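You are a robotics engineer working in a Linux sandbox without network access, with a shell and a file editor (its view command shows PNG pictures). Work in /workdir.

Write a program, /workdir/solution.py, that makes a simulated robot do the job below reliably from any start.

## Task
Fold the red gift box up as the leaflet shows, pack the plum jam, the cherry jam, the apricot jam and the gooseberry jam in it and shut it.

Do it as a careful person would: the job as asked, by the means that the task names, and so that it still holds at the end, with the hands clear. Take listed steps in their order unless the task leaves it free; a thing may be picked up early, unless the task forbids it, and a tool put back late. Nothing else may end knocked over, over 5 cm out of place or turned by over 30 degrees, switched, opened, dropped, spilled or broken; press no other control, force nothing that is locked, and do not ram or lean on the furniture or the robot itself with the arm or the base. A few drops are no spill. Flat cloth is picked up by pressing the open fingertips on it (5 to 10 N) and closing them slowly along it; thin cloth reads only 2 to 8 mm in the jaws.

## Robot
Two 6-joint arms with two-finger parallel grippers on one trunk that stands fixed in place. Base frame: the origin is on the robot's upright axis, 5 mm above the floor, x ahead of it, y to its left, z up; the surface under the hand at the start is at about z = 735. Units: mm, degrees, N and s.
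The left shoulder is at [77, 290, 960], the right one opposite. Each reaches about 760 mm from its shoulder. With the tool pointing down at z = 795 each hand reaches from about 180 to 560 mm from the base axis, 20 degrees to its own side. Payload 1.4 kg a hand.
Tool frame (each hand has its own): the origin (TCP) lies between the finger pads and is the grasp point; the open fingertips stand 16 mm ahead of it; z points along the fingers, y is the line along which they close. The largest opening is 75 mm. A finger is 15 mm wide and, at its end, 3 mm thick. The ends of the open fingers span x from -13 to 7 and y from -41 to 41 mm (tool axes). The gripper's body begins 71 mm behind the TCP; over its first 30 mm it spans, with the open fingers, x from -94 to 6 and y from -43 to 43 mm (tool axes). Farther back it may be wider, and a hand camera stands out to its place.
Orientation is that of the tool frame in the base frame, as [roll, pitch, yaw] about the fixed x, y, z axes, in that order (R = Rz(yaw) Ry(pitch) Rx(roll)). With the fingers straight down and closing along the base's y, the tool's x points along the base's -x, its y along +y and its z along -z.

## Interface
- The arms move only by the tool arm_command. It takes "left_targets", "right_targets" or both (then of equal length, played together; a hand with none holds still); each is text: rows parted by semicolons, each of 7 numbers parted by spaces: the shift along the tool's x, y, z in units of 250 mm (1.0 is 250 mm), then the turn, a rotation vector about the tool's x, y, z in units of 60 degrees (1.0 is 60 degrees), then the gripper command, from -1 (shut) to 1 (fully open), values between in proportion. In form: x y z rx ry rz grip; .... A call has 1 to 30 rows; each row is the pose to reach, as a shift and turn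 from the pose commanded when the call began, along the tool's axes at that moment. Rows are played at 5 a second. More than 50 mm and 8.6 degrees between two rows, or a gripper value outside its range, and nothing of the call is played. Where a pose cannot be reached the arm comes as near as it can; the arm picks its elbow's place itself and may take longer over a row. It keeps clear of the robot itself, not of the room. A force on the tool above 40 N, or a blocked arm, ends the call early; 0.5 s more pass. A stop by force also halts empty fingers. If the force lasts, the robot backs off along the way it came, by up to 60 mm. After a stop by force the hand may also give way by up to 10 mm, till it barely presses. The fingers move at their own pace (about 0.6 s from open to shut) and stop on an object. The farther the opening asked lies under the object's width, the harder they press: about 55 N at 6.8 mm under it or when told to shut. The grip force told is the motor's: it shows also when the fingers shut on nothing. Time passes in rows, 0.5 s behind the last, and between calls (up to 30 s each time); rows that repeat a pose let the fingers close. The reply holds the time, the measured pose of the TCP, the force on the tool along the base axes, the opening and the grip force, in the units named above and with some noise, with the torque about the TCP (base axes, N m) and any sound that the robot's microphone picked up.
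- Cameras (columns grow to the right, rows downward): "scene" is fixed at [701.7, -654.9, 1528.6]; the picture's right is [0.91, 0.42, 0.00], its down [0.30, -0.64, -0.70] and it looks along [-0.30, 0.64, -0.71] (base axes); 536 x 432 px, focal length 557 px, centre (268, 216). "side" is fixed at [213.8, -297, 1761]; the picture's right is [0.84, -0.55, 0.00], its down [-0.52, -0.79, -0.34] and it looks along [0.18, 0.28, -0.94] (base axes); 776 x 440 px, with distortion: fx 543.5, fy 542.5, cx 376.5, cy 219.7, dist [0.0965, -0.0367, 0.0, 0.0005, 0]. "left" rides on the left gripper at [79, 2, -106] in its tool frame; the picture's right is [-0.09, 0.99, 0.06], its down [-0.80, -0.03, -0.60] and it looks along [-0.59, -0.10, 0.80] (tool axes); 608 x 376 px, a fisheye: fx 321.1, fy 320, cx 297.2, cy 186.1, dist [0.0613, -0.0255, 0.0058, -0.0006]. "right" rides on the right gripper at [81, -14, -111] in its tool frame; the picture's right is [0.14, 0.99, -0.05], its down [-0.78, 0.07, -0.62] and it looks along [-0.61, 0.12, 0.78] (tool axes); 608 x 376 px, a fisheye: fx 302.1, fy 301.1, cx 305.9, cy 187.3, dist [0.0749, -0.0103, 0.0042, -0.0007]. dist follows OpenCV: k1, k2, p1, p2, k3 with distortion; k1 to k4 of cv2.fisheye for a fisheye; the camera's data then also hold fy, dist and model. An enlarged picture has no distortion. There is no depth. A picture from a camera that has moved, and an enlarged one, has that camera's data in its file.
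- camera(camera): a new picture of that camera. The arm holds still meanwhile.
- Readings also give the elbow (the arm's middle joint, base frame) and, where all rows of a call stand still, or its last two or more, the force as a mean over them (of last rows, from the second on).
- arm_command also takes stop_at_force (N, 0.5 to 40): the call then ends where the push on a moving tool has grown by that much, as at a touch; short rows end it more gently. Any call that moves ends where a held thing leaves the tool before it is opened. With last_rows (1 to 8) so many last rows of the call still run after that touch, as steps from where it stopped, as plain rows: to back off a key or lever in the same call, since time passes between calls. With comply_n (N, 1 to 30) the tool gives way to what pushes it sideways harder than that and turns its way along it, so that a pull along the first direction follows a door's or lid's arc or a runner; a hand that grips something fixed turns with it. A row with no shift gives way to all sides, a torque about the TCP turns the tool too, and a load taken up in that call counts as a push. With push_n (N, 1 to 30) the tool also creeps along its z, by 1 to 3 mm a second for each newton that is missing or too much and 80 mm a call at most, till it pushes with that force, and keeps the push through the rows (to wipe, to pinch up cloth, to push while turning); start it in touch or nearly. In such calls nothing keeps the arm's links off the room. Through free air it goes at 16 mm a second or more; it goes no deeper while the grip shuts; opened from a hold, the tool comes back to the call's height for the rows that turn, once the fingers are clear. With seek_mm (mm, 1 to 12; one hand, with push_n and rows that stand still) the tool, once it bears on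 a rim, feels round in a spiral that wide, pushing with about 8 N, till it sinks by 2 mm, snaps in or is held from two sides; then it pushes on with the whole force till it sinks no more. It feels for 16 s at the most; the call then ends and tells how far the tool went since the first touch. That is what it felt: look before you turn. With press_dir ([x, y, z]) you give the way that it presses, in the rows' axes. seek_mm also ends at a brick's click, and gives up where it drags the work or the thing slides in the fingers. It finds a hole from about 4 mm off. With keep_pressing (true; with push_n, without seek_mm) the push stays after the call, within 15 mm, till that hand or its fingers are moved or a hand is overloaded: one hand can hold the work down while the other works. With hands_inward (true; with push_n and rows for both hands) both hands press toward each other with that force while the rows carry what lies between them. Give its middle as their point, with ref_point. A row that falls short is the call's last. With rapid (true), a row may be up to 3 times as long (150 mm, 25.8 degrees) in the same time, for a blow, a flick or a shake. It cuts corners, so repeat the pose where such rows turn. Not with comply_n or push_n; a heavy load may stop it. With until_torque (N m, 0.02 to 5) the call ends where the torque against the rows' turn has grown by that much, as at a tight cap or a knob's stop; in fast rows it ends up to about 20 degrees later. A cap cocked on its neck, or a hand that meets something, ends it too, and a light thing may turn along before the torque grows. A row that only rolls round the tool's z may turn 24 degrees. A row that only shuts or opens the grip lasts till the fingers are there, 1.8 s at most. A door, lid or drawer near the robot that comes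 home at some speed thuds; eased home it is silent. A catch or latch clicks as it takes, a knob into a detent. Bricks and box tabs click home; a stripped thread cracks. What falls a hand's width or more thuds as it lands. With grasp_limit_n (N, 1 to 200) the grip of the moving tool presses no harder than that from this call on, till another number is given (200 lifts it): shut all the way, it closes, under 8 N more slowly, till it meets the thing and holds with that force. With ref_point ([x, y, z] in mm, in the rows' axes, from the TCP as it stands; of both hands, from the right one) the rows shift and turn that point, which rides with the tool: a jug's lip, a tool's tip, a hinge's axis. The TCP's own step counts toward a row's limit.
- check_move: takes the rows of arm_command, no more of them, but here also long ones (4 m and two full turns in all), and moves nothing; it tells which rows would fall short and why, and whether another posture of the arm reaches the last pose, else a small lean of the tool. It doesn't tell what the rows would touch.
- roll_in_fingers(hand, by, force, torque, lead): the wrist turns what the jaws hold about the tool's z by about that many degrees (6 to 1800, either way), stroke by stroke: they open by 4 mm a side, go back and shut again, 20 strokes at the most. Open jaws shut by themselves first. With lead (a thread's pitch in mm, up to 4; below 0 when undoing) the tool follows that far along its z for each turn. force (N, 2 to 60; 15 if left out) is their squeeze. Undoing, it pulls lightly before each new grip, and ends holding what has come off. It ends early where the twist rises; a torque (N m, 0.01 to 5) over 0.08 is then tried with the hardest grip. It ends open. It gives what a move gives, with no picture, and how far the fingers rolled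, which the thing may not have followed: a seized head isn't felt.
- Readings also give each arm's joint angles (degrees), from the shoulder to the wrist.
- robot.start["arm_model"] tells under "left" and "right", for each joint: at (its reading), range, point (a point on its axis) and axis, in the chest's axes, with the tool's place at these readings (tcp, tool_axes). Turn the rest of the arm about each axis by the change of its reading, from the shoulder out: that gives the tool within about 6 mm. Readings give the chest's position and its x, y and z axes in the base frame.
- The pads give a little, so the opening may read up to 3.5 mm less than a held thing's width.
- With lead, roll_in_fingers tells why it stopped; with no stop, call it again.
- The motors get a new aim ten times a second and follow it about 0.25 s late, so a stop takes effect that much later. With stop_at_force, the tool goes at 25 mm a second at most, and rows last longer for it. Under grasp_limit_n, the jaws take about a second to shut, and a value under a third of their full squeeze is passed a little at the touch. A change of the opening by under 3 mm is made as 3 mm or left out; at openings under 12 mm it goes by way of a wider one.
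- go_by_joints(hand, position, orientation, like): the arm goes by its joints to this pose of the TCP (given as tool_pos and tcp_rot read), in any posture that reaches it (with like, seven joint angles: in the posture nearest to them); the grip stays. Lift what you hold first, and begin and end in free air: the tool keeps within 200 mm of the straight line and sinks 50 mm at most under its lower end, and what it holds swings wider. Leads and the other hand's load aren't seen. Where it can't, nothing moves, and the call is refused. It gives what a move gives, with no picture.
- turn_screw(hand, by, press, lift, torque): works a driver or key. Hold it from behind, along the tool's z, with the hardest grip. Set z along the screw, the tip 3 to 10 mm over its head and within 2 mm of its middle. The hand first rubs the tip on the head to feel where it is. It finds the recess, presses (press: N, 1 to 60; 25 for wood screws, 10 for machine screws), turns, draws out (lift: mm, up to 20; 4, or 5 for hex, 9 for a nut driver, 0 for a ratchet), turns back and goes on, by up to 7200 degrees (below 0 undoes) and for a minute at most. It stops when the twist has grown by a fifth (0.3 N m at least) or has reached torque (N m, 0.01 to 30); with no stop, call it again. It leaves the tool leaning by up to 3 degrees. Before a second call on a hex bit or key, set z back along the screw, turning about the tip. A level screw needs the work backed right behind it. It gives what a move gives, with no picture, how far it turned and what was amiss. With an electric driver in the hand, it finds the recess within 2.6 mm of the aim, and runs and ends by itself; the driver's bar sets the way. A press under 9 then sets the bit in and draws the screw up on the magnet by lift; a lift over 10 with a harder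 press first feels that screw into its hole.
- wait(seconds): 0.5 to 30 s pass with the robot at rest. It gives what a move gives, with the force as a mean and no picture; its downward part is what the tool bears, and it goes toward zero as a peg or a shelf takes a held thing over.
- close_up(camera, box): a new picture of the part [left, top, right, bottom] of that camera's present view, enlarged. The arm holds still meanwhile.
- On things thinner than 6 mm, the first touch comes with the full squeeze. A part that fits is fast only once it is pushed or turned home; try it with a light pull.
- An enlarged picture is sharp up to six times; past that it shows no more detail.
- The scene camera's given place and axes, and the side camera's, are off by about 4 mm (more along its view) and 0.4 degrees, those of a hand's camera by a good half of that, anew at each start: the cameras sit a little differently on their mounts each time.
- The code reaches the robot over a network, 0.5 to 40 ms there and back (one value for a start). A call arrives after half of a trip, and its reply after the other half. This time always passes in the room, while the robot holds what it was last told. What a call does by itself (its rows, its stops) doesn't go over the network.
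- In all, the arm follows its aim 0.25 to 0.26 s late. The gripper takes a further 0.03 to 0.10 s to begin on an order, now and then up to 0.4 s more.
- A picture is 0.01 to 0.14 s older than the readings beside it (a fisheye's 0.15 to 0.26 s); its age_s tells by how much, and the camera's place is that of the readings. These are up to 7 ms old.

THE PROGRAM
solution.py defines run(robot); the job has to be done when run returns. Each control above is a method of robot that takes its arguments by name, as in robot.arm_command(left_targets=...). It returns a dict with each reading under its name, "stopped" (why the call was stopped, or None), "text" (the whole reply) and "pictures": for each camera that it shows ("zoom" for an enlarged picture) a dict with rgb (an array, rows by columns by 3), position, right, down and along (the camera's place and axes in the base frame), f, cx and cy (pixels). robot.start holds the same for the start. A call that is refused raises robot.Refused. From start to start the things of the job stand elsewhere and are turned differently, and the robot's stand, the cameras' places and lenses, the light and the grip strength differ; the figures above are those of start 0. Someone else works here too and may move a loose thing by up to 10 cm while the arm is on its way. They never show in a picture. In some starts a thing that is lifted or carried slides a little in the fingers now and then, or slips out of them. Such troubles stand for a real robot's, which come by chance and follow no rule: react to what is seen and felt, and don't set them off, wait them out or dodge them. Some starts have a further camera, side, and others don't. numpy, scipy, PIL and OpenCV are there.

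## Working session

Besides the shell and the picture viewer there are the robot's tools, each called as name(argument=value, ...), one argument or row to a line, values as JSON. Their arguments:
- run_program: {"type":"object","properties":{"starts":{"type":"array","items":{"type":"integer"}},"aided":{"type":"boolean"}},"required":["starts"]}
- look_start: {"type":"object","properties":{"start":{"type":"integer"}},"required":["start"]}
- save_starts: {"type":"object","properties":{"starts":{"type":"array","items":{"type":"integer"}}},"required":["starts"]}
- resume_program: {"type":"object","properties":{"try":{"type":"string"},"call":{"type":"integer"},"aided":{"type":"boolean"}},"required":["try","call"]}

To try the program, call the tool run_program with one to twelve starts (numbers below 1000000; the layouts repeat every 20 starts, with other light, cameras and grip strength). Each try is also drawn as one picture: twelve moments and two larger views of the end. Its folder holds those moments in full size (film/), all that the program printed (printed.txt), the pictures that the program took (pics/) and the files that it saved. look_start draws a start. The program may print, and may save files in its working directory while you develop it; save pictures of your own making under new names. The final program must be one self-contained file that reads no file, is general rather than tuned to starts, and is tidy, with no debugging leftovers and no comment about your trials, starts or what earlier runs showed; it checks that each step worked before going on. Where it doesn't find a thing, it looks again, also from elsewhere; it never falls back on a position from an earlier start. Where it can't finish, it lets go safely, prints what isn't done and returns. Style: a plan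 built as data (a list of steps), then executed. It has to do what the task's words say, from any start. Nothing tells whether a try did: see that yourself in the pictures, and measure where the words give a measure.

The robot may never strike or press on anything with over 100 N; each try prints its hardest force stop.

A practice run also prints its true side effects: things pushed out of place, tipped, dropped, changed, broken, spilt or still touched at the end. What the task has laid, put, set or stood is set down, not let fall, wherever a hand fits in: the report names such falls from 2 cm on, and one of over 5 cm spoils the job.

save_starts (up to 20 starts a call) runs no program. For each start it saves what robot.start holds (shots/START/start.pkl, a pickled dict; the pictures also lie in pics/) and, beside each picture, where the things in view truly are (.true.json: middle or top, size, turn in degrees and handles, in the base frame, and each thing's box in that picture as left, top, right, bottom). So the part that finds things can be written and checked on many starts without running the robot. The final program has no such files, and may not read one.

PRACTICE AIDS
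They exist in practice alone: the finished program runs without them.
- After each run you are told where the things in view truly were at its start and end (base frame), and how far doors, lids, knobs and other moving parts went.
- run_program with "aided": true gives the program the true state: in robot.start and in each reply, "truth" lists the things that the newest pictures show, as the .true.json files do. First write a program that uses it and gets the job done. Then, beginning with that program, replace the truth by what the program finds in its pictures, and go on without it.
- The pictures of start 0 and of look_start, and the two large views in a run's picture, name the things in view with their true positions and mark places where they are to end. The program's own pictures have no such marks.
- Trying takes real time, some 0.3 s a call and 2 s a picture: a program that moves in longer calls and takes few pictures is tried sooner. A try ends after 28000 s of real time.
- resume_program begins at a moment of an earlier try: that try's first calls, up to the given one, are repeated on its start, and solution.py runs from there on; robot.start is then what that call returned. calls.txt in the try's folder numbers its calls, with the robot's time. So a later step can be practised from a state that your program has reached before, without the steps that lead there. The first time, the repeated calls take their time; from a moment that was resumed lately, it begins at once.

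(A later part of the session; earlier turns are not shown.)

```bash
cd /workdir && cat > sm.sh <<'EOF'
# compact summary of a run: tries per step, troubles
for r in "$@"; do python3 - $r <<'PY'
import sys,re
r=sys.argv[1]; t=open(f'/workdir/runs/{r}/log.txt').read()
out=[]
for blk in t.split('\n== ')[1:]:
    k,title=blk.split('\n')[0].split(' ',1); n=blk.count('\nlook'); sl=blk.count('slide [')
    tr=[m[:60] for m in re.findall(re.escape(title)+r': (.*)',blk)]
    base={'2':4,'3':4,'8':3,'12':3,'13':2,'14':2}.get(k,1)
    if n>base or tr or sl or 'RESCUE' in blk: out.append(f"{k}:{n}"+'s'*sl+'R'*blk.count('RESCUE')+(str(tr) if tr else ''))
print(r,' '.join(out),'FAILED'*('FAILED' in t))
PY
done
EOF
sh sm.sh 075_start0 075_start7 075_start11 075_start17 075_start29 075_start4; grep -A40 "== 14" runs/075_start11/log.txt | cut -c1-420; echo; grep -A60 "== 1 " runs/075_start17/log.txt | cut -c1-330
```

```text
075_start0 2:8ss['the left arm stopped: stopped in row 1 (left hand): the arm ', 'the left arm stopped: stopped in row 1 (left hand): the forc'] 3:6ss['the left arm stopped: stopped in row 1 (left hand): the forc'] 9:3['the creases are still too stiff'] 12:3s 
075_start7 2:10sssss['the left arm stopped: stopped in row 1 (left hand): the arm ', 'the left arm stopped: stopped in row 1 (left hand): the arm '] 3:5s 14:7s 15:2 
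075_start11 2:8sss 3:5s 13:3s 14:7s FAILED
075_start17 2:11s FAILED
075_start29 2:7sss 9:5ssss 14:3 19:2R 
075_start4 2:7sss 9:2['the creases are still too stiff'] 14:8ss 
== 14 fold the right wing in
:  r(-110,-159,133 g75)|:  r(-109,-175,126 g75)|: back=40 r(-104,-171,127 g52)|: box=355,-21,-6 back=39 RW=7 r(-110,-166,127 g38)|: back=34 RW=38 r(-110,-156,131 g21)|: box=357,-23,-4 back=36 RW=49 r(-98,-139,141 g5)|:  r(-93,-140,141 g5)|:  r(-85,-142,140 g5)|
look lid=20 LW=98 s 0.90 p0.4/-0.3 
slide [361.  25.   0.]: |: box=360,-11,-3 front=90 top=86 inner=94 l(-2,76,28 g9)|: box=363,4,-2 inner=95 l(-2,76,28 g9)|: box=363,21,0 back=37 l(-2,76,28 g9)|
look top=84 s 0.91 p0.9/-0.6 
: back=34 r(-163,-160,132 g45)|:  r(-119,-159,132 g42)|: back=35 lid=22 flap=24 r(-52,-167,127 g39)|: back=39 lid=18 flap=5 r(-52,-175,124 g2)|
look flap=14 s 0.91 p1.0/-0.5 
:  r(-157,-167,129 g45)|: back=38 r(-113,-165,129 g42)|:  r(-52,-166,129 g39)|: back=40 flap=5 r(-52,-174,126 g2)|
look flap=12 s 0.90 p0.9/-0.5 
:  r(-158,-166,129 g45)|: back=39 r(-112,-164,130 g42)|:  r(-52,-164,130 g39)|: back=42 lid=17 flap=5 r(-51,-172,126 g2)|
look box=363,20,0 lid=18 flap=11 s 0.91 p0.2/-0.4 
:  r(-156,-162,133 g45)|: back=41 r(-112,-160,133 g42)|:  r(-51,-160,134 g39)|: back=42 flap=4 r(-51,-169,129 g2)|
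look flap=10 s 0.89 p0.1/-0.4 
:  r(-157,-160,133 g45)|: back=40 RW=64 r(-119,-159,134 g42)|: box=365,19,2 back=28 flap=7 RW=87 r(-97,-159,136 g39)|: box=366,19,2 back=24 flap=-5 RW=97 r(-99,-160,136 g10)|
look back=42 lid=24 flap=3 RW=54 s 0.85 p0.7/0.0 
cpu 22 [ck 1079 14]
FAILED 14 fold the right wing in

== 1 find the jams
jars 12 p[2, -1, -1] c[2, -1, 0] a[0, 0, 0] g[2, -1, -1]
board [-157.9  -34.9] [155.4  35.4] [312.0, 69.0, 8.0]
cpu 19 [ck 74 1]

== 2 raise the left side
slide [337. 105. -12.]: |: box=285,20,-6 l(4,-22,2 g70)|: box=306,53,-9 l(8,-14,2 g70)|: box=323,81,-13 l(11,-5,2 g70)|
look box=323,83,-13 s 1.00 p1.0/-0.7 
-3 F28/13: box=325,82,-14 l(73,-2,1 g67)|-3 F28/13: LS=1 l(73,-1,1 g67)|0 F29/13: LS=4 l(71,-1,0 g67)|4 F29/11: LS=9 l(70,0,-1 g66)|8 F27/9: LS=14 l(68,1,-3 g66)|12 F29/0: LS=0 l(68,1,-4 g33)|
look  s 1.00 p0.4/0.1 
-3 F28/12: box=324,82,-13 l(76,-3,1 g65)|-3 F29/14:  l(75,-3,1 g64)|0 F28/13: LS=4 l(74,-2,0 g64)|4 F28/12: LS=9 l(72,-2,-2 g64)|8 F28/10: LS=13 l(71,0,-3 g64)|12 F28/0: LS=0 l(70,0,-4 g46)|16 F31/0:  l(70,1,-4 g28)|
look box=324,82,-14 s 1.00 p0.8/0.1 
-3 F29/14: box=325,82,-14 l(74,-3,0 g66)|-3 F29/13: LS=1 l(74,-3,1 g66)|0 F28/12: LS=4 l(73,-2,0 g66)|4 F28/10: LS=9 l(70,0,-2 g65)|8 F28/9: LS=13 l(69,0,-2 g65)|12 F29/0: LS=0 l(70,1,-4 g12)|
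look  s 1.00 p0.1/0.1 
-3 F28/13: box=326,82,-14 l(74,-4,0 g66)|-3 F29/12: LS=1 l(73,-4,0 g66)|0 F29/12: LS=4 l(72,-3,0 g66)|4 F27/10: LS=9 l(70,-3,0 g66)|8 F26/8: LS=14 l(68,-2,-3 g65)|12 F28/0: box=325,82,-14 LS=0 LBE=1 l(70,-1,-4 g34)|
look  s 1.00 p0.6/-0.1 RW+5 
-3 F28/14:  l(74,-3,0 g66)|-3 F27/14:  l(74,-3,0 g66)|0 F29/12: LS=4 l(73,-3,0 g66)|4 F28/11: LS=9 l(71,-1,-1 g65)|8 F28/9: LS=13 l(69,0,-4 g65)|12 F27/0: LS=0 l(69,0,-4 g34)|
look  s 1.00 p0.2/-0.1 RW+6 
-3 F27/14: box=326,82,-14 l(74,-3,1 g66)|-3 F29/14: LS=1 l(74,-2,1 g66)|0 F28/13: LS=4 l(73,-2,1 g66)|4 F28/12: LS=9 l(71,-1,0 g65)|8 F27/10: LS=14 l(69,0,-2 g65)|12 F30/0: LS=0 l(69,0,-4 g18)|
look box=325,82,-14 s 1.00 p0.5/-0.2 RW+6 
-3 F29/13: box=326,82,-14 LBE=0 l(74,-3,1 g67)|-3 F28/13:  l(73,-3,0 g66)|0 F28/12: LS=4 l(72,-2,0 g66)|4 F29/11: LS=9 l(70,-2,-1 g66)|8 F27/9: LS=13 l(69,-1,-3 g66)|12 F28/0: LS=0 l(69,0,-4 g48)|16 F27/0:  l(67,1,-4 g32)|
look  s 1.00 p0.4/-0.5 RW+6 
-3 F28/13: box=327,82,-14 l(75,-3,1 g65)|-3 F28/13:  l(74,-4,0 g65)|0 F28/12: box=326,82,-14 LS=4 l(74,-3,1 g65)|4 F27/11: LS=9 l(71,-1,-1 g65)|8 F27/9: LS=13 l(70,0,-2 g65)|12 F27/0: box=327,82,-14 LS=0 l(69,0,-4 g43)|
look  s 1.00 p0.4/-0.6 RW+6 
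-3 F29/14:  l(75,-3,1 g66)|-3 F29/14:  l(74,-2,1 g66)|0 F28/13: LS=4 l(72,-2,1 g66)|4 F28/12: LS=9 l(70,-2,-1 g66)|8 F27/10: LS=14 l(69,0,-2 g65)|12 F28/0: LS=0 l(69,0,-4 g41)|
look  s 1.00 p0.1/-0.7 RW+6 
-3 F28/14:  l(74,-5,0 g66)|-3 F29/14: LS=1 l(74,-4,1 g66)|0 F28/13: LS=4 l(73,-3,1 g66)|4 F28/12: LS=9 l(71,-3,-1 g66)|8 F27/10: LS=13 l(69,-2,-2 g65)|12 F27/0: LS=0 l(69,-1,-4 g37)|
look  s 1.00 p0.2/-0.8 RW+7 
cpu 20 [ck 365 2]
FAILED 2 raise the left side
```

```bash
cd /workdir && for s in 7 4; do sed -n '/== 14/,/== 15/p' runs/075_start$s/log.txt | cut -c1-300; done; for s in 0 29; do sed -n '/== 13/,/== 15/p' runs/075_start$s/log.txt | cut -c1-330; done; sed -n '/^PANELS/,/^class Box/p' src/a_geom.py; grep -n "FINGER_BALLS\|^TIP\|^HEEL\|HALF_CARD =" src/a_geom.py
```

```text
== 14 fold the right wing in
:  r(-115,-171,121 g75)|:  r(-114,-186,111 g75)|: back=32 r(-105,-187,108 g52)|: RW=10 r(-109,-184,109 g39)|: box=364,-11,-7 back=27 RW=43 r(-107,-176,115 g21)|: back=28 RW=91 r(-85,-164,127 g6)|: lid=21 RW=100 r(-80,-163,126 g6)|: back=29 lid=20 RW=111 r(-73,-164,127 g6)|
look back=32 lid=19 RW=63 s 0.92 p1.6/-0.0 
slide [369.  25.  -6.]: |: box=367,-3,-7 top=82 inner=98 back=34 l(0,77,29 g9)|: box=367,7,-6 l(1,77,27 g9)|: box=369,17,-7 l(-1,77,27 g9)|
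look top=81 s 0.93 p0.8/0.5 
: back=30 r(-152,-170,124 g45)|: back=31 r(-114,-167,126 g42)|: back=33 lid=20 flap=25 r(-50,-175,120 g39)|: back=35 lid=18 flap=5 RW=62 r(-51,-184,114 g2)|
look flap=14 s 0.93 p0.8/0.5 
: back=33 r(-152,-169,126 g45)|: RW=63 r(-115,-166,126 g42)|: back=34 lid=19 flap=16 r(-50,-174,120 g39)|: back=36 lid=17 flap=5 r(-50,-182,115 g2)|
look flap=13 s 0.93 p0.8/0.5 
:  r(-152,-167,127 g45)|: back=33 r(-114,-165,127 g42)|: back=35 lid=20 flap=17 r(-50,-172,121 g39)|: back=37 lid=17 flap=5 RW=62 r(-51,-181,116 g2)|
look back=36 lid=18 flap=13 s 0.93 p0.8/0.5 
: back=35 r(-153,-166,128 g45)|: back=34 RW=77 r(-120,-162,129 g42)|: back=35 lid=21 flap=15 RW=63 r(-51,-170,125 g39)|: back=36 lid=18 flap=5 r(-51,-180,118 g2)|
look flap=11 s 0.91 p1.0/0.6 
:  r(-150,-165,129 g45)|: back=34 RW=76 r(-120,-162,130 g42)|: box=371,16,-4 back=22 flap=17 RW=99 r(-95,-171,124 g39)|: box=372,17,-3 back=21 flap=3 RW=172 r(-92,-185,115 g4)|
look back=32 lid=23 flap=4 RW=99 s 0.94 p0.8/-0.3 
cpu 22 [ck 1126 14]

== 15 fold the flap in
== 14 fold the right wing in
slide [361. -15.  -6.]: |: box=353,-13,-9 tilt1 front=90 inner=93 l(-4,75,28 g9)|: box=356,-14,-8 l(-4,74,28 g9)|: box=362,-19,-7 l(-5,74,28 g9)|
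look front=89 top=86 LW=98 s 0.91 p1.7/0.4 
:  r(-113,-160,133 g75)|:  r(-112,-176,124 g75)|: back=39 flap=20 r(-106,-172,125 g52)|: RW=7 r(-110,-170,126 g38)|: box=362,-19,-6 back=34 RW=38 r(-112,-159,131 g21)|: box=368,-22,-8 back=36 flap=19 RW=88 r(-89,-147,141 g5)|: RW=94 r(-85,-147,141 g6)|: lid=19 RW=102 r(-79,-147,141 g6)|
look front=90 back=38 lid=18 RW=58 s 0.88 p1.5/-0.0 
slide [369. -15.  -6.]: |: box=368,-23,-8 inner=94 l(-3,75,29 g9)|: box=370,-22,-7 l(-2,75,30 g9)|: box=371,-18,-6 inner=95 l(-2,75,30 g9)|
look top=84 s 0.93 p1.2/0.2 
: back=36 r(-158,-160,135 g45)|:  r(-117,-160,135 g42)|: back=38 lid=19 flap=23 r(-53,-167,131 g38)|: back=40 lid=17 flap=4 r(-53,-176,125 g2)|
look flap=13 s 0.93 p1.1/0.2 
:  r(-158,-159,135 g45)|: back=39 r(-117,-156,137 g42)|: lid=18 r(-52,-165,131 g39)|: box=372,-18,-6 back=42 lid=16 flap=4 r(-54,-174,127 g2)|
look lid=17 flap=10 s 0.89 p1.7/0.3 
:  r(-158,-155,138 g45)|:  r(-117,-152,139 g42)|:  r(-54,-161,135 g39)|: back=43 lid=16 flap=4 r(-54,-171,130 g2)|
look back=42 lid=17 flap=10 s 0.92 p1.6/0.3 
:  r(-151,-161,135 g45)|: back=39 RW=70 r(-116,-158,135 g42)|: box=373,-19,-4 back=30 flap=8 RW=88 r(-99,-160,137 g39)|: box=374,-20,-4 back=28 flap=1 RW=109 r(-97,-160,138 g15)|
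look box=373,-20,-3 back=45 lid=22 flap=9 RW=64 s 0.92 p1.9/-0.3 
: box=374,-20,-3 r(-150,-145,142 g45)|: back=44 RW=71 r(-118,-140,142 g42)|: back=40 lid=27 RW=122 r(-75,-142,144 g38)|: back=42 lid=26 flap=8 RW=172 r(-71,-153,140 g7)|
look back=43 lid=23 flap=9 RW=98 s 0.93 p2.2/-0.2 
cpu 22 [ck 1065 14]

== 15 fold the flap in
== 13 fold the left wing in
:  r(104,-141,143 g75)|:  r(104,-163,131 g75)|: back=43 flap=24 r(103,-154,135 g52)|: back=45 LW=8 r(111,-148,139 g38)|: back=43 LW=44 r(111,-137,144 g20)|: back=38 flap=19 LW=92 r(87,-131,147 g5)|: back=39 lid=25 LW=101 r(81,-130,147 g5)|: back=40 lid=24 LW=112 r(75,-131,146 g6)|
look back=44 lid=22 LW=63 s 0.83 p1.2/0.5 flap-4 
:  r(123,-142,141 g45)|: back=45 LW=82 r(101,-141,139 g42)|: back=42 LW=124 r(64,-143,139 g39)|: back=44 lid=24 flap=14 LW=172 r(60,-152,138 g7)|
look lid=22 flap=20 LW=99 s 0.83 p1.4/0.3 flap-4 
cpu 6 [ck 1021 13]

== 14 fold the right wing in
:  r(-108,-153,137 g75)|:  r(-106,-164,133 g75)|:  r(-104,-157,135 g52)|: back=43 RW=10 r(-107,-155,135 g39)|: back=39 RW=43 r(-106,-143,139 g21)|: flap=19 RW=92 r(-85,-130,146 g5)|: back=40 lid=26 RW=101 r(-79,-131,146 g6)|: back=41 lid=24 RW=112 r(-73,-131,147 g6)|
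look RW=63 s 0.87 p1.3/0.4 
:  r(-147,-153,137 g45)|: RW=70 r(-116,-148,137 g42)|: box=360,-19,-6 back=37 flap=22 RW=114 r(-83,-150,140 g39)|: back=36 lid=31 flap=7 RW=172 r(-80,-163,135 g6)|
look back=41 lid=23 flap=15 RW=99 s 0.87 p1.1/0.4 
cpu 6 [ck 1084 14]

== 15 fold the flap in
== 13 fold the left wing in
:  r(102,-145,139 g75)|: back=45 r(100,-162,131 g75)|: back=43 r(101,-156,132 g52)|: back=45 LW=8 r(109,-150,136 g38)|: back=44 LW=42 r(108,-137,142 g21)|: back=36 flap=19 LW=90 r(86,-134,143 g6)|: back=38 lid=26 LW=99 r(80,-132,144 g6)|: back=39 LW=110 r(73,-132,144 g6)|
look back=44 lid=23 LW=62 s 0.92 p1.8/-0.9 
:  r(120,-149,135 g45)|: LW=78 r(101,-149,134 g42)|: back=41 lid=21 LW=124 r(67,-149,135 g39)|: box=351,23,-8 back=43 lid=24 flap=11 LW=172 r(66,-156,133 g5)|
look back=42 lid=23 flap=19 LW=99 s 0.92 p2.4/-1.0 
cpu 7 [ck 928 13]

== 14 fold the right wing in
:  r(-109,-158,132 g75)|:  r(-111,-174,122 g75)|: back=41 r(-107,-164,127 g52)|: RW=7 r(-110,-161,127 g38)|: back=38 RW=37 r(-110,-151,132 g21)|: back=36 RW=87 r(-89,-139,140 g6)|: RW=94 r(-84,-139,140 g6)|: back=37 RW=103 r(-77,-140,140 g7)|
look back=38 lid=22 RW=58 s 0.87 p1.6/-0.6 
:  r(-152,-163,126 g45)|: back=37 r(-112,-160,129 g42)|: flap=22 r(-54,-161,129 g39)|: back=40 lid=20 flap=5 r(-54,-171,124 g2)|
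look flap=12 s 0.89 p1.3/-0.5 
:  r(-151,-164,129 g45)|: back=38 RW=74 r(-116,-160,130 g42)|: box=352,22,-8 back=28 lid=32 flap=14 RW=117 r(-79,-164,131 g39)|: back=30 lid=31 flap=8 RW=172 r(-77,-176,125 g5)|
look back=36 lid=24 flap=13 RW=99 s 0.90 p1.8/-0.1 RW+6 
cpu 10 [ck 1017 14]

== 15 fold the flap in
PANELS = make_panels()
HINGES = list(PANELS)[1:]
WALLS = [name for name in PANELS if "side" in name or "ear" in name]
SQUARED = ["front", "top", "inner", *(name for name in WALLS if "back" not in name)]  # by the locked front wall
RIMS = {name: rim_points(panel) for name, panel in PANELS.items()}
FACES = {name: face_points(panel) for name, panel in PANELS.items()}
BOUNDS = {name: ConvexHull(panel.outline).equations for name, panel in PANELS.items()}


def lineage(name):
    """The hinges between the floor and a panel."""
    return [] if name == "floor" else lineage(PANELS[name].parent) + [name]


def borne_by(hinges):
    """The panels that some hinges move, and the others."""
    moved = [name for name in PANELS if set(lineage(name)) & set(hinges)]
    return moved, [name for name in PANELS if name not in moved]


class Box:
135:TIP = np.array([0, 0, 16.0])
136:HEEL = np.array([-87.0, 0, -71])  # the far edge of the gripper's body
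139:FINGER_BALLS = np.array([[1, 1, 11, 5], [-3, 2, 0, 7], [-9, 3, -12, 10], [-3, 9, -28, 11],
231:    finger = FINGER_BALLS + [0, gap / 2, 0, 0]
246:    body = arm_balls(frames, gap)[2 * len(FINGER_BALLS):]
260:HALF_CARD = 1.5
```

```bash
cd /workdir; for s in 0 7; do sed -n '/== 2 /,/== 4/p' runs/075_start$s/log.txt | grep -A1 "slide\|stopped" | grep -v '^--' | cut -c1-420; echo; done; sed -n '/== 9 /,/== 10/p' runs/075_start29/log.txt | cut -c1-300 | head -9;  sed -n '/== 19 /,/== 20/p' runs/075_start29/log.txt | cut -c1-300; for s in 29 4 11; do sed -n '/== 2 /,/== 4/p' runs/075_start$s/log.txt | grep -A1 "slide\|stopped" | grep -v '^--' | sed 's/ [lr]([^)]*)//g' | cut -c1-200; echo; done
```

```text
slide [361.  25. -12.]: |: box=335,71,-9 l(1,-32,2 g70)|: box=347,53,-10 l(4,-34,3 g70)|: box=360,34,-12 l(5,-35,3 g70)|
look  s 1.00 p0.3/1.0 
-3 F28/16: box=356,34,-10 LS=3 l(72,26,-2 g67)|-3 F26/16:  l(72,26,-2 g67)|0 F26/15: LS=6 l(71,26,-3 g67)|4 F26/13: LS=11 l(70,26,-3 g67)|8 F26/15: box=352,34,-9 LS=16 l(71,26,-3 g65)|12 F25/12: LS=21 l(69,26,-3 g65)|16 F26/13: box=344,36,-9 LS=23 l(70,28,-7 g63)|20 F25/10: LS=28 l(69,29,-8 g62)|24 F27/6: LS=33 l(68,28,-9 g62)|28 F26/12: LS=38 l(69,28,-9 g59)|raise the left side: the left arm stopped: stopped in row 

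-3 F28/11: box=339,36,-8 LS=17 l(68,21,-3 g70)|-3 F27/11:  l(68,21,-2 g70)|0 F26/9: LS=20 l(67,22,-3 g70)|4 F26/13: LS=26 l(66,22,-3 g69)|8 F27/9: LS=31 l(66,22,-2 g68)|12 F27/13: LS=38 l(64,22,-3 g67)|16 F27/8: LS=43 l(64,23,-4 g66)|20 F26/10: LS=49 l(64,22,-3 g64)|24 F26/9: LS=54 l(66,21,-4 g61)|28 F25/8: box=337,36,-8 LS=58 l(68,20,-4 g57)|32 F25/3: LS=64 l(67,20,-6 g56)|raise the left side: the left arm stopped: 

slide [353. -15.  -6.]: |: box=337,23,-8 LS=29 l(0,-31,2 g70)|: box=346,8,-8 l(0,-32,2 g70)|: box=355,-8,-9 l(2,-33,3 g70)|
look  s 0.99 p0.3/0.9 
slide [361. -15. -12.]: |: box=339,-13,-6 l(1,-26,1 g69)|: box=349,-16,-7 l(1,-25,1 g70)|: box=358,-18,-7 l(2,-25,1 g70)|
look  s 0.99 p0.4/0.0 
slide [361. -15. -12.]: |:  r(137,-217,-1 g0)|:  r(136,-220,-1 g0)|: box=357,-18,-10 r(138,-222,-1 g0)|: box=356,-18,-11 r(136,-225,-2 g0)|: box=356,-17,-13 r(139,-227,-1 g0)|
look box=352,-16,-15 s 0.99 p0.6/0.6 
-3 F26/12: box=350,-15,-15 l(-76,59,-3 g65)|-3 F27/12:  l(-77,59,-5 g65)|0 F28/9: RS=26 RFE=1 l(-74,59,-3 g65)|4 F28/15: RS=31 l(-73,58,-2 g64)|8 F29/10: RS=37 l(-72,58,-1 g63)|12 F29/13: RS=43 RFE=2 l(-72,58,-1 g62)|16 F29/8: RS=48 l(-71,58,-1 g61)|20 F28/11: RS=54 l(-71,58,-1 g59)|24 F28/11: RS=59 l(-72,59,0 g56)|raise the right side: the left arm stopped: stopped in row 1 (left hand): the force on the tool passed 


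slide [361. -15.  -6.]: |:  l(98,169,-1 g0)|: box=338,109,-21 l(93,177,-1 g0)|: box=335,109,-18 l(93,181,-1 g0)|: box=332,109,-14 l(94,184,-1 g0)|: box=330,110,-11 l(94,186,-2 g0)|
look box=322,109,-9 s 1.00 p0.3/0.1 
slide [361. -15.  -6.]: |: box=335,77,-11 l(4,-32,1 g70)|: box=348,40,-12 l(8,-36,1 g70)|: box=359,3,-13 l(13,-39,1 g70)|
look box=359,2,-13 s 0.99 p0.3/0.3 
-3 F27/5: box=347,5,-14 LS=41 l(66,0,-5 g61)|-3 F27/8: LS=67 l(67,0,-5 g40)|0 F26/11: LS=90 l(65,0,-6 g24)|4 F26/15: LS=97 l(63,1,-7 g23)|8 F27/12: box=343,7,-14 LS=101 l(64,1,-7 g21)|12 F26/12: box=338,9,-14 LS=105 l(65,1,-9 g19)|16 F26/9: box=331,12,-14 LS=107 l(66,3,-11 g16)|20 F26/6: LS=111 l(65,1,-12 g16)|24 F25/9: LS=124 l(65,1,-12 g13)|raise the left side: the left arm stopped: stopped in row 1 (left hand): th

slide [361. -15.  -6.]: |: box=311,20,-17 LS=66 l(3,-29,0 g69)|: box=336,6,-16 l(8,-31,-1 g70)|: box=355,-5,-16 l(13,-33,-1 g70)|
look box=356,-5,-16 s 1.00 p0.5/0.6 
-3 F26/2: box=357,-6,-16 l(54,2,-5 g58)|-3 F27/15: box=358,-6,-16 LS=89 l(54,2,-5 g37)|0 F27/13: LS=94 l(51,1,-6 g36)|4 F26/13: box=355,-4,-15 LS=98 l(53,1,-6 g34)|8 F27/13: LS=108 l(52,0,-6 g34)|12 F26/8: LS=133 l(51,0,-7 g28)|16 F24/8: box=355,-4,-16 LS=136 LFE=-2 LBE=-2 l(53,1,-9 g22)|20 F23/10: box=350,-2,-15 LFE=-3 LBE=-3 l(55,0,-10 g20)|24 F23/9: box=345,1,-15 LS=135 LFE=-1 LBE=-1 l(56,0,-11 g17)|raise the left

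slide [361. -15.  -6.]: |:  l(99,168,-1 g0)|: box=310,21,-18 l(90,175,-1 g0)|: box=307,23,-15 l(91,177,-1 g0)|: box=305,24,-12 l(90,177,-1 g0)|: box=303,25,-9 l(90,178,-1 g0)|
look box=298,24,-8 s 0.99 p0.9/0.4 
slide [361. -15.  -6.]: |: box=315,15,-8 l(3,-27,-1 g70)|: box=337,3,-8 l(8,-29,-1 g70)|: box=354,-7,-9 l(13,-31,-1 g70)|
look  s 1.00 p0.6/0.4 
slide [361. -15. -12.]: |: box=357,-10,-9 l(-3,-31,-1 g70)|: box=359,-12,-9 l(-3,-31,0 g70)|: box=360,-14,-10 l(-2,-31,-1 g70)|
look  s 1.00 p0.9/0.3 

== 9 roll the front wall over till it locks
slide [345.  25.   0.]: |: box=341,-2,-11 l(2,-26,-1 g70)|: box=345,7,-10 front=51 l(2,-24,-1 g70)|: box=348,15,-10 l(3,-20,-1 g70)|
look  s 0.91 p2.1/-0.3 
slide [345.  25.   0.]: |: box=350,18,-9 l(-3,-29,-1 g70)|: box=350,20,-9 l(-2,-28,-1 g70)|: box=351,21,-9 l(-2,-25,-1 g70)|
look  s 0.90 p1.5/-0.4 
slide [345.  25.   0.]: |:  l(-2,-26,-1 g70)|:  l(-1,-24,-2 g70)|: box=351,22,-9 l(-1,-23,-1 g70)|
look  s 0.90 p1.1/-0.3 
slide [345.  25.   0.]: |:  l(-1,-26,-1 g70)|:  l(-1,-24,-2 g70)|:  l(1,-21,-2 g70)|
look  s 0.91 p1.5/-0.1 
== 19 pack the gooseberry jam
spot right [ 2.2  1.8 -1. ] down:  r(138,-71,3 g42)|
look  s 0.90 p1.8/-0.1 RW+27 RESCUE 
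jars 5 a[-1, 1, 0] p[-1, 1, 1] g[0, 2, 1] c[1, 1, 0]
spot right [ 3.  -1.1  0.8] down: RBE=88 r(-30,-37,3 g42)|
look box=354,23,-8 back=38 RBE=85 s 0.89 p2.1/-0.2 RBE+14 RW+3 
jars 4 a[-2, 1, 1] p[-1, 1, 1] g[-2, 1, 0] c[-1, 0, 1]
cpu 11 [ck 1274 19]

== 20 shut the lid
slide [353. -15.  -6.]: |: |: box=353,-10,-42|: box=351,-8,-37|: box=348,-6,-32|: box=346,-5,-28|
look box=338,-5,-26 s 1.00 p0.4/-0.6 
slide [353. -15.  -6.]: |: |: box=336,-3,-23|: box=333,-2,-20|: box=330,-2,-16|: box=327,-2,-12|
look box=318,-2,-10 s 1.00 p0.2/-0.0 
slide [353. -15.  -6.]: |: box=327,-6,-10|: box=339,-10,-9|: box=349,-13,-9|
look  s 1.00 p0.2/-0.0 

slide [353. -15.  -6.]: |: |: box=302,99,-20|: box=300,99,-17|: box=297,100,-14|: box=295,100,-11|
look box=287,99,-9 s 1.00 p0.5/0.4 
slide [353. -15.  -6.]: |: box=307,68,-10|: box=329,34,-11|: box=348,3,-11|
look box=348,2,-11 s 1.00 p0.6/-0.2 
slide [361. -15.  -6.]: |: box=343,0,-12|: box=353,-6,-11|: box=361,-11,-11|
look box=362,-11,-11 s 0.99 p0.8/0.5 

slide [313. -15.   0.]: |: |: box=282,-34,10|: box=280,-35,7|: box=278,-35,3|: box=277,-35,0|
look box=272,-33,-2 s 1.00 p0.8/-0.4 
slide [313. -15.   0.]: |: box=282,-30,-2|: box=294,-25,-2|: box=306,-20,-2|
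look  s 1.00 p0.7/-0.5 
slide [337. -15.  -6.]: |: box=306,-18,-3|: box=319,-17,-4|: box=331,-16,-4|
look  s 1.00 p0.5/-0.6 
slide [361. -55.   6.]: |: box=338,-23,-6|: box=349,-32,-5|: box=360,-40,-4|
look  s 0.97 p0.5/0.1 
```

```bash
cd /workdir && for r in 072_start7 075_start4 075_start29; do sed -n '/== 2 /,/== 3/p' runs/$r/log.txt | grep "^-[38]" | sed -E 's/ F[0-9]+\/[0-9]+//g; s/ ([lr])\((-?[0-9]+),-?[0-9]+,(-?[0-9]+) g/ \1\2,\3g/g; s/ L[FB]E=-?[0-9]+//g; s/LS=//g' | cut -c1-330; echo; done; grep -ho "the left arm stopped.*" runs/075_start[07]/log.txt | cut -c1-200; grep -n "blocked" runs/075_start7/calls.txt | head -3; sed -n 150,152p runs/075_start7/calls.txt | cut -c1-300
```

```text
-8:  r77,-4g65)|-6: box=365,4,-15 r82,-5g55)|
-8: box=363,5,-15 r83,-6g57)|-6: box=364,5,-15 1 r82,-6g54)|-4: 2 r80,-5g54)|0: 6 r79,-5g53)|4: 10 r78,-5g53)|8: box=361,5,-15 13 r79,-5g53)|12: 17 r78,-5g52)|16: box=361,6,-15 21 r77,-6g52)|20: box=357,7,-15 5 r79,-6g44)|
-8: box=357,8,-16 r78,-6g61)|-6: box=359,7,-16 7 r78,-5g58)|-4: 9 r77,-5g58)|0: box=358,8,-16 13 r76,-5g57)|4: 17 r75,-5g57)|8: 21 r74,-5g57)|12: 26 r73,-5g56)|16: 30 r72,-5g56)|20: box=355,9,-16 33 r77,-5g51)|24: box=352,9,-17 35 r78,-5g50)|28: box=351,9,-17 39 r78,-6g50)|32: box=351,10,-17 43 r77,-6g50)|36: box=350,10,-17 47 r

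-3: box=349,2,-11 r69,-3g68)|-3:  r69,-3g68)|0: 4 r68,-2g68)|4: 9 r67,-2g68)|8: box=349,2,-12 15 r66,-2g67)|12: 19 r66,-2g67)|16: 24 r65,-3g66)|20: 30 r65,-2g66)|24: box=348,2,-12 35 r67,-3g63)|28: 40 r67,-4g62)|32: 44 r69,-4g60)|36: 48 r69,-3g59)|36: 49 r68,-4g59)|
-3: box=346,2,-12 r66,-2g68)|-3:  r66,-2g68)|0: 25 r65,-3g67)|4: 32 r64,-3g66)|8: 37 r63,-2g65)|12: 43 r64,-3g64)|16: 48 r65,-3g60)|20: 54 r67,-3g57)|24: box=345,2,-12 58 r69,-4g54)|28: box=339,4,-12 61 r76,-3g48)|
-3: box=337,4,-12 35 r63,-2g65)|-3: box=338,4,-12 53 r63,-3g52)|0: 90 r63,-2g25)|4: 96 r61,-2g24)|8: 100 r59,-3g24)|12: 104 r59,-3g24)|16: 121 r59,-3g21)|20: 130 r60,-3g18)|24: 132 r60,-3g17)|28: box=337,4,-12 134 r62,-3g15)|
-3: box=364,-12,-11 r49,-3g64)|-3: box=365,-12,-11 r49,-3g50)|0: 93 r49,-3g38)|4: 101 r47,-2g38)|8: 109 r47,-2g37)|12: 135 r47,-3g31)|16: 136 r47,-3g28)|20: 138 r49,-3g24)|24: r48,-3g24)|28: 140 r49,-4g21)|

-3: box=351,-14,-9 r68,-2g68)|-3:  r68,-3g68)|0: 2 r66,-3g68)|4: 8 r65,-2g68)|8: 13 r64,-3g68)|12: 18 r64,-4g67)|16: 23 r63,-5g67)|20: 29 r63,-6g64)|24: 33 r63,-7g64)|28: box=350,-13,-9 38 r65,-7g60)|32: 42 r65,-7g60)|36: box=348,-13,-9 16 r69,-6g36)|
-3: box=349,-13,-9 r66,-3g68)|-3:  r65,-3g68)|0: 18 r64,-2g68)|4: 23 r63,-2g68)|8: 29 r62,-3g67)|12: 35 r62,-3g66)|16: 40 r61,-5g65)|20: 46 r62,-7g62)|24: 51 r62,-6g61)|28: box=348,-13,-9 56 r64,-7g58)|32: 61 r66,-7g55)|36: box=344,-12,-9 62 r70,-8g51)|36:  r70,-7g52)|
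-3: box=346,-13,-9 34 r60,-2g67)|-3: box=347,-13,-10 44 r61,-2g60)|0: 60 r60,-3g50)|4: 82 r59,-2g34)|8: 99 r58,-3g25)|12: 104 r56,-3g25)|16: 116 r56,-5g22)|20: 119 r56,-5g21)|24: 132 r56,-6g18)|28: 134 r55,-7g17)|
-3: box=348,-12,-10 r49,-3g63)|-3: box=350,-13,-10 72 r49,-2g51)|0: box=351,-13,-10 86 r47,-2g39)|4: box=350,-13,-10 100 r47,-2g37)|8: 110 r46,-3g35)|12: 135 r46,-4g30)|16: 136 r44,-5g28)|20: 138 r46,-4g25)|24: r45,-6g24)|28: 140 r47,-6g22)|

the left arm stopped: stopped in row 1 (left hand): the arm was blocked (hand on something outside); the commanded pose is now the measured one
the left arm stopped: stopped in row 1 (left hand): the force on the tool passed its limit at 40 N (the readings are from after the stop); the commanded pose is now the measured one
the left arm stopped: stopped in row 1 (left hand): the force on the tool passed its limit at 40 N (the readings are from after the stop); the commanded pose is now the measured one
the left arm stopped: stopped in row 1 (left hand): the arm was blocked; the commanded pose is now the measured one
the left arm stopped: stopped in row 1 (left hand): the arm was blocked; the commanded pose is now the measured one
150 247.5 s wait
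151 249.1 s arm_command
152 251.3 s arm_command
```

```bash
cd /workdir && sed -n 128,258p src/a_geom.py; cat dev/env2.py; grep -n "def frames" -A32 src/b_vision.py
```

```text
JOINTS = [0, 1, 3, 4, 5, 6]
STIFFNESS = np.array([80, 80, 80, 10, 10, 10.0])  # N m per radian
FRICTION_LAG = np.array([0.27, 0.28, 0.28, 0.62, 0.72, 0.72])
LOAD_LAG = np.array([0.095, 0.095, 0.095, 0.25, 0.25, 0.25])  # per N m on the motor
UPPER_ARM, FOREARM, WRIST_DROP = 264.0, np.array([245.0, 0, 60]), 74.0
WRIST = np.array([-44.0, 0, -166.3])  # where the last two axes meet, in the tool frame
LINK_MASS = np.array([1.2, 0.85, 0.46, 0.35, 0.7])
TIP = np.array([0, 0, 16.0])
HEEL = np.array([-87.0, 0, -71])  # the far edge of the gripper's body
OPEN = 75.0
# Balls (x, y, z, radius) that cover a finger, the gripper's body and the wrist motor.
FINGER_BALLS = np.array([[1, 1, 11, 5], [-3, 2, 0, 7], [-9, 3, -12, 10], [-3, 9, -28, 11],
                         [-28, 5, -32, 11], [-6, 16, -48, 15], [-62, 10, -52, 14]], float)
BODY_BALLS = np.array([[-14, 30, -72, 22], [-14, -30, -72, 22], [-80, 32, -70, 22],
                       [-80, -32, -70, 22], [-44, 0, -112, 36], [40, 0, -112, 12],
                       [89, 0, -116, 22], [-40, 0, -174, 38]], float)
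MOTOR_BALLS = np.array([[68, 0, 0, 35], [64, 0, 26, 34], [10, 0, 68, 48]], float)
FINGER_HULL = np.array([[7, 0, 16], [-4, 0, 16], [7, 2, 16], [7, 8, -10], [7, 29, -48], [7, 29, -60],
                        [7, 0, -60], [-45, 0, -30], [-97, 0, -48], [-97, 29, -52]], float)
FINGER_PLANES = [ConvexHull(part).equations for part in (
    [[7, 0, 16], [-4, 0, 16], [7, 3, 16], [-4, 2, 16], [7, 0, -10], [7, 8, -10], [-27, 0, -10], [-27, 6, -10]],
    [[7, 0, -10], [7, 8, -10], [-27, 0, -10], [-27, 6, -10], [7, 0, -30], [7, 19, -30], [-45, 0, -30], [-45, 12, -30]],
    [[7, 0, -30], [7, 19, -30], [-45, 0, -30], [-45, 12, -30], *itertools.product((7, -97), (0, 29), (-48, -90))])]

Frames = namedtuple("Frames", "tcp tool axes points wrist")


class Arm:
    """The kinematics of one arm; joint angles are taken as for the left one."""

    def __init__(self, hand, start):
        model = start["arm_model"][hand]
        self.hand = hand
        self.foot = np.r_[model["point"][0][:2], start["chest position"][2]]
        sign = 1 if hand == "left" else -1
        self.signs = np.array([sign, 1, 1, 1, sign, sign])
        limits = np.array([self.angles(ends) for ends in np.array(model["range"]).T])
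        self.low, self.high = limits.min(0), limits.max(0)

    def angles(self, reading):
        middle = np.array([0, 0, 90, 90, 90, 0.0])
        return (np.asarray(reading, float)[JOINTS] - middle) * self.signs

    def forward(self, q):
        swing = turn(Z, -q[0])
        upper, fore, wrist = (swing @ turn(Y, pitch) for pitch in np.cumsum(q[1:4]))
        shoulder = self.foot + 20 * swing[:, 0]
        elbow = shoulder + UPPER_ARM * upper[:, 2]
        knuckle = elbow + fore @ FOREARM
        centre = knuckle - WRIST_DROP * wrist[:, 2]
        tool = wrist @ turn(X, q[4]) @ turn(Z, q[5]) @ DOWN
        across = swing[:, 1]
        axes = np.array([-Z, across, across, across, wrist[:, 0], -tool[:, 2]])
        points = np.array([self.foot, shoulder, elbow, knuckle, centre, centre])
        return Frames(centre - tool @ WRIST, tool, axes, points, wrist)

    def inverse(self, tcp, tool):
        """Joint angles for a pose; they lie outside the limits where it can't be reached."""
        centre = tcp + tool @ WRIST - self.foot
        swing = atan2d(centre[1], centre[0])
        m = turn(Z, -swing) @ tool @ DOWN
        pitch = atan2d(m[0, 2], m[2, 2])
        out = np.hypot(*centre[:2]) - 20 + WRIST_DROP * sind(pitch)
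        up = centre[2] + WRIST_DROP * cosd(pitch)
        span, fore = np.hypot(out, up), norm(FOREARM)
        lift, bend = np.degrees(np.arccos(np.clip(
            [(UPPER_ARM**2 + span**2 - fore**2) / (2 * UPPER_ARM * span),
             (span**2 - UPPER_ARM**2 - fore**2) / (2 * UPPER_ARM * fore)], -1, 1)))
        shoulder = atan2d(out, up) - lift
        elbow = bend - atan2d(FOREARM[0], FOREARM[2])
        return np.array([-swing, shoulder, elbow, pitch - shoulder - elbow,
                         np.degrees(np.arcsin(-m[1, 2])), atan2d(m[1, 0], m[1, 1])])

    def rows(self, start, end):
        """The fewest even steps between two postures of which each fits into a row."""
        for count in itertools.count(int(abs(end - start).max() / 9) + 1):
            postures = np.linspace(start, end, count + 1)
            frames = [self.forward(q) for q in postures]
            if all(norm(b.tcp - a.tcp) < 40 and norm(rotvec(b.tool @ a.tool.T)) < 8
                   for a, b in zip(frames, frames[1:])):
                return postures[1:]

    def slack(self, q):
        """How far the joints stay from their limits, from a stretched elbow and from folding into the arm's foot."""
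        return min(np.min(q - self.low), np.min(self.high - q), q[2] + 62, q[1] + 62)

    def weight_torque(self, q):
        frames = self.forward(q)
        _, shoulder, elbow, knuckle, centre, _ = frames.points
        masses = np.array([(shoulder + elbow) / 2, (elbow + knuckle) / 2, centre + 60 * frames.wrist[:, 0],
                           centre, centre + frames.tool @ [10, 0, 75]])
        first = [0, 0, 1, 2, 3, 4]
        arms = [LINK_MASS[k:] @ (masses[k:] - point) for k, point in zip(first, frames.points)]
        return np.sum(np.cross(arms, -0.00981 * Z) * frames.axes, 1)

    def levers(self, q, at=TIP):
        """Rows that turn a force at a point of the tool into joint torques (N m)."""
        frames = self.forward(q)
        return np.cross(frames.axes, frames.tcp + frames.tool @ at - frames.points) / 1000


def arm_balls(frames, gap):
    """Balls that cover an arm; those of the fingers come first, the five of the upper arm last."""
    finger = FINGER_BALLS + [0, gap / 2, 0, 0]
    hand = np.vstack([finger, finger * [1, -1, 1, 1], BODY_BALLS])
    _, shoulder, elbow, knuckle, centre, _ = frames.points
    links = np.vstack([np.linspace(knuckle, elbow, 6)[1:], np.linspace(elbow, shoulder, 6)[1:]])
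    return np.vstack([np.c_[hand[:, :3] @ frames.tool.T + frames.tcp, hand[:, 3]],
                      np.c_[MOTOR_BALLS[:, :3] @ frames.wrist.T + centre, MOTOR_BALLS[:, 3]],
                      np.c_[links, [42, 44, 50, 62, 55, 48, 48, 48, 48, 55]]])


def gap_between(balls, others):
    return np.min(cdist(balls[:, :3], others[:, :3]) - balls[:, None, 3] - others[:, 3])


def gap_to_points(frames, gap, points):
    """How far an arm stays from some points."""
    body = arm_balls(frames, gap)[2 * len(FINGER_BALLS):]
    local = (points - frames.tcp) @ frames.tool
    local[:, 1] = abs(local[:, 1]) - gap / 2
    fingers = [(local @ planes[:, :3].T + planes[:, 3]).max(1) for planes in FINGER_PLANES]
    return min(np.min(fingers, initial=99), np.min(cdist(points, body[:, :3]) - body[:, 3], initial=99))


def gap_to_shelf(balls):
    outside = np.maximum(SHELF[0] - balls[:, :3], balls[:, :3] - SHELF[1])
    return np.min(norm(np.maximum(outside, 0)) + np.minimum(outside.max(1), 0) - balls[:, 3])


# ---------------------------------------------------------------- the box
import sys,glob,pickle,time; sys.path.insert(0,'/workdir')
for f in sorted(glob.glob('/workdir/src/[a-y]_*.py')): exec(compile(open(f).read(),f,'exec'))
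np.set_printoptions(suppress=True,precision=1,linewidth=200)
from tr import truth
SAVED=list(range(20))+list(range(20,420,21))
def shot(s): return pickle.load(open(f'/workdir/shots/{s}/start.pkl','rb'))
exec(open('/workdir/dev/viz.py').read())

class Fake:
    def __init__(s,n=16): s.start=shot(n)
def offline(cls,n=16):
    g=cls(Fake(n)); g.world.mean[2]=736.
    for h in HANDS:
        q=g.solve(h,g.parked(h)); r=np.zeros(7); r[JOINTS]=q*g.arms[h].signs+[0,0,90,90,90,0]; g.reading[h+'_joint angles']=r
    return g
FLAT={n:0 for n in HINGES}
def why(g,h,aims,other=None):
    for a in aims:
      q0=g.solve(h,a)
      for q in([q0,q0+g.give(h,q0,a)] if a.force.any() else [q0]):
        r=arm_balls(g.arms[h].forward(q),a.gap); body=r[14:]; m=HANDS[h=='left']
        o=arm_balls(g.arms[m].forward(g.solve(m,other) if other else g.joints(m)),other.gap if other else 0)
        print(h[0],q.round(),'slack %d shelf %d mate %d table %d'%(g.arms[h].slack(q),gap_to_shelf(r),gap_between(r,o),np.min(body[:,2]-body[:,3])-736))

class DryRobot:
    """Plays calls on the kinematic model only."""
    class Refused(Exception): pass
    def __init__(s,n=16): s.start=shot(n); s.g=None
    def arm_command(s,**k):
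        h='left' if 'left_targets' in k else 'right'; r=np.array(k[h+'_targets'].split(';')[-1].split(),float); a=s.g.arms[h]; f=a.forward(s.g.hands[h].told)
        q=a.inverse(f.tcp+f.tool@r[:3]*250,f.tool@turn(r[3:6],60)); j=np.zeros(7); j[JOINTS]=q*a.signs+[0,0,90,90,90,0]
        return {'stopped':None,'text':'',h+'_joint angles':j,h+'_finger_gap':(r[6]+1)*37.5}
    def wait(s,**k): return {'stopped':None,'text':''}
    go_by_joints=wait
def dry(x,n=16):
    G=globals(); exec(open('/workdir/dev/harness.py').read(),G); exec(compile(open(f'/workdir/dev/{x}.py').read(),x,'exec'),G)
    rs=G['restore']; r=DryRobot(n)
    def restore2(*a): r.g=G['g']=rs(*a); return r.g
    G['restore']=restore2; G['checkpoint']=lambda *a:None
    G['run'](r)

def load(f,cls=None):
    """A dumped look: the rig with its estimate, the prepared views and the record."""
    d=pickle.load(open(f,'rb')); s=int(re.search(r'start(\d+)',f)[1]); g=(cls or Packer)(Fake(s%20)); w=g.world; w.mean,w.cov=d['mean'].copy(),d['cov'].copy()
    if 'bias' not in d:
        d0=pickle.load(open(sorted(glob.glob(f.rsplit('/',1)[0]+'/look*.pkl'))[0],'rb')); b=d0['T']['red gift box']
        d['bias']=d0['before'][0][:4]-np.r_[b['centre'],wrap(b['yaw']-180)]; w.mean[[0,1,3]]+=d['bias'][[0,1,3]]
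    vs=[View(*v) for v in d['views']]
    for v in vs: w.prepare(v,w.box.cloud())
    return g,vs,d

def planner(f):
    """An offline rig in the state of a dumped look."""
    d=pickle.load(open(f,'rb')); s=int(re.search(r'start(\d+)',f)[1]); g=offline(Packer,s%20); g.world.mean=d.get('got',d['mean']).copy(); g.things,g.cargo,g.jars,g.jar_size=d['things'],d['cargo'],d['jars'],d['jar_size']
    g.table_edge=pickle.load(open(glob.glob(f.rsplit('/',1)[0]+'/ck*.pkl')[0],'rb'))['g']['table_edge']; return g
def looks(r): return sorted(glob.glob(f'/workdir/runs/{r}/look*.pkl'))
291:    def frames(self, hand, q):
292-        """Where an arm truly is when its joints read so."""
293-        arm, (shift, tilt) = self.arms[hand], self[hand + " foot"].reshape(2, 3)
294-        tcp, tool, axes, points, wrist = arm.forward(q + self.joint_error(hand, q))
295-        tilt = turn(tilt, 1)
296-        shift = shift + arm.foot - tilt @ arm.foot
297-        return Frames(tilt @ tcp + shift, tilt @ tool, axes @ tilt.T, points @ tilt.T + shift, tilt @ wrist)
298-
299-    def joints_for(self, hand, tcp, tool):
300-        arm, (shift, tilt) = self.arms[hand], self[hand + " foot"].reshape(2, 3)
301-        back = turn(tilt, -1)
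302-        q = arm.inverse(back @ (tcp - shift - arm.foot) + arm.foot, back @ tool)
303-        return q - self.joint_error(hand, q)
304-
305-    def arm_moves(self, hand, frames):
306-        """How each unknown would move a hand."""
307-        moves = np.zeros((len(self.mean), 6))
308-        moves[self.slot[hand + " joints"]] = [twist(*line) for line in zip(frames.axes, frames.points)]
309-        moves[self.slot[hand + " foot"]] = free_moves(np.eye(3), frames.points[0])
310-        return moves
311-
312-    def place_camera(self, view):
313-        """Put the view's camera where it truly is; return how each unknown would move it."""
314-        camera = view.camera = Camera(view.picture)
315-        moves, joints = np.zeros((len(self.mean), 6)), np.zeros((6, 6))
316-        if view.source in HANDS:
317-            q = view.joints[view.source]
318-            read, true = self.arms[view.source].forward(q), self.frames(view.source, q + view.play)
319-            change = true.tool @ read.tool.T
320-            camera.place, camera.axes = true.tcp + change @ (camera.place - read.tcp), change @ camera.axes
321-            moves = self.arm_moves(view.source, true)
322-            joints = moves[self.slot[view.source + " joints"]]
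323-        mount = self[view.source]
```

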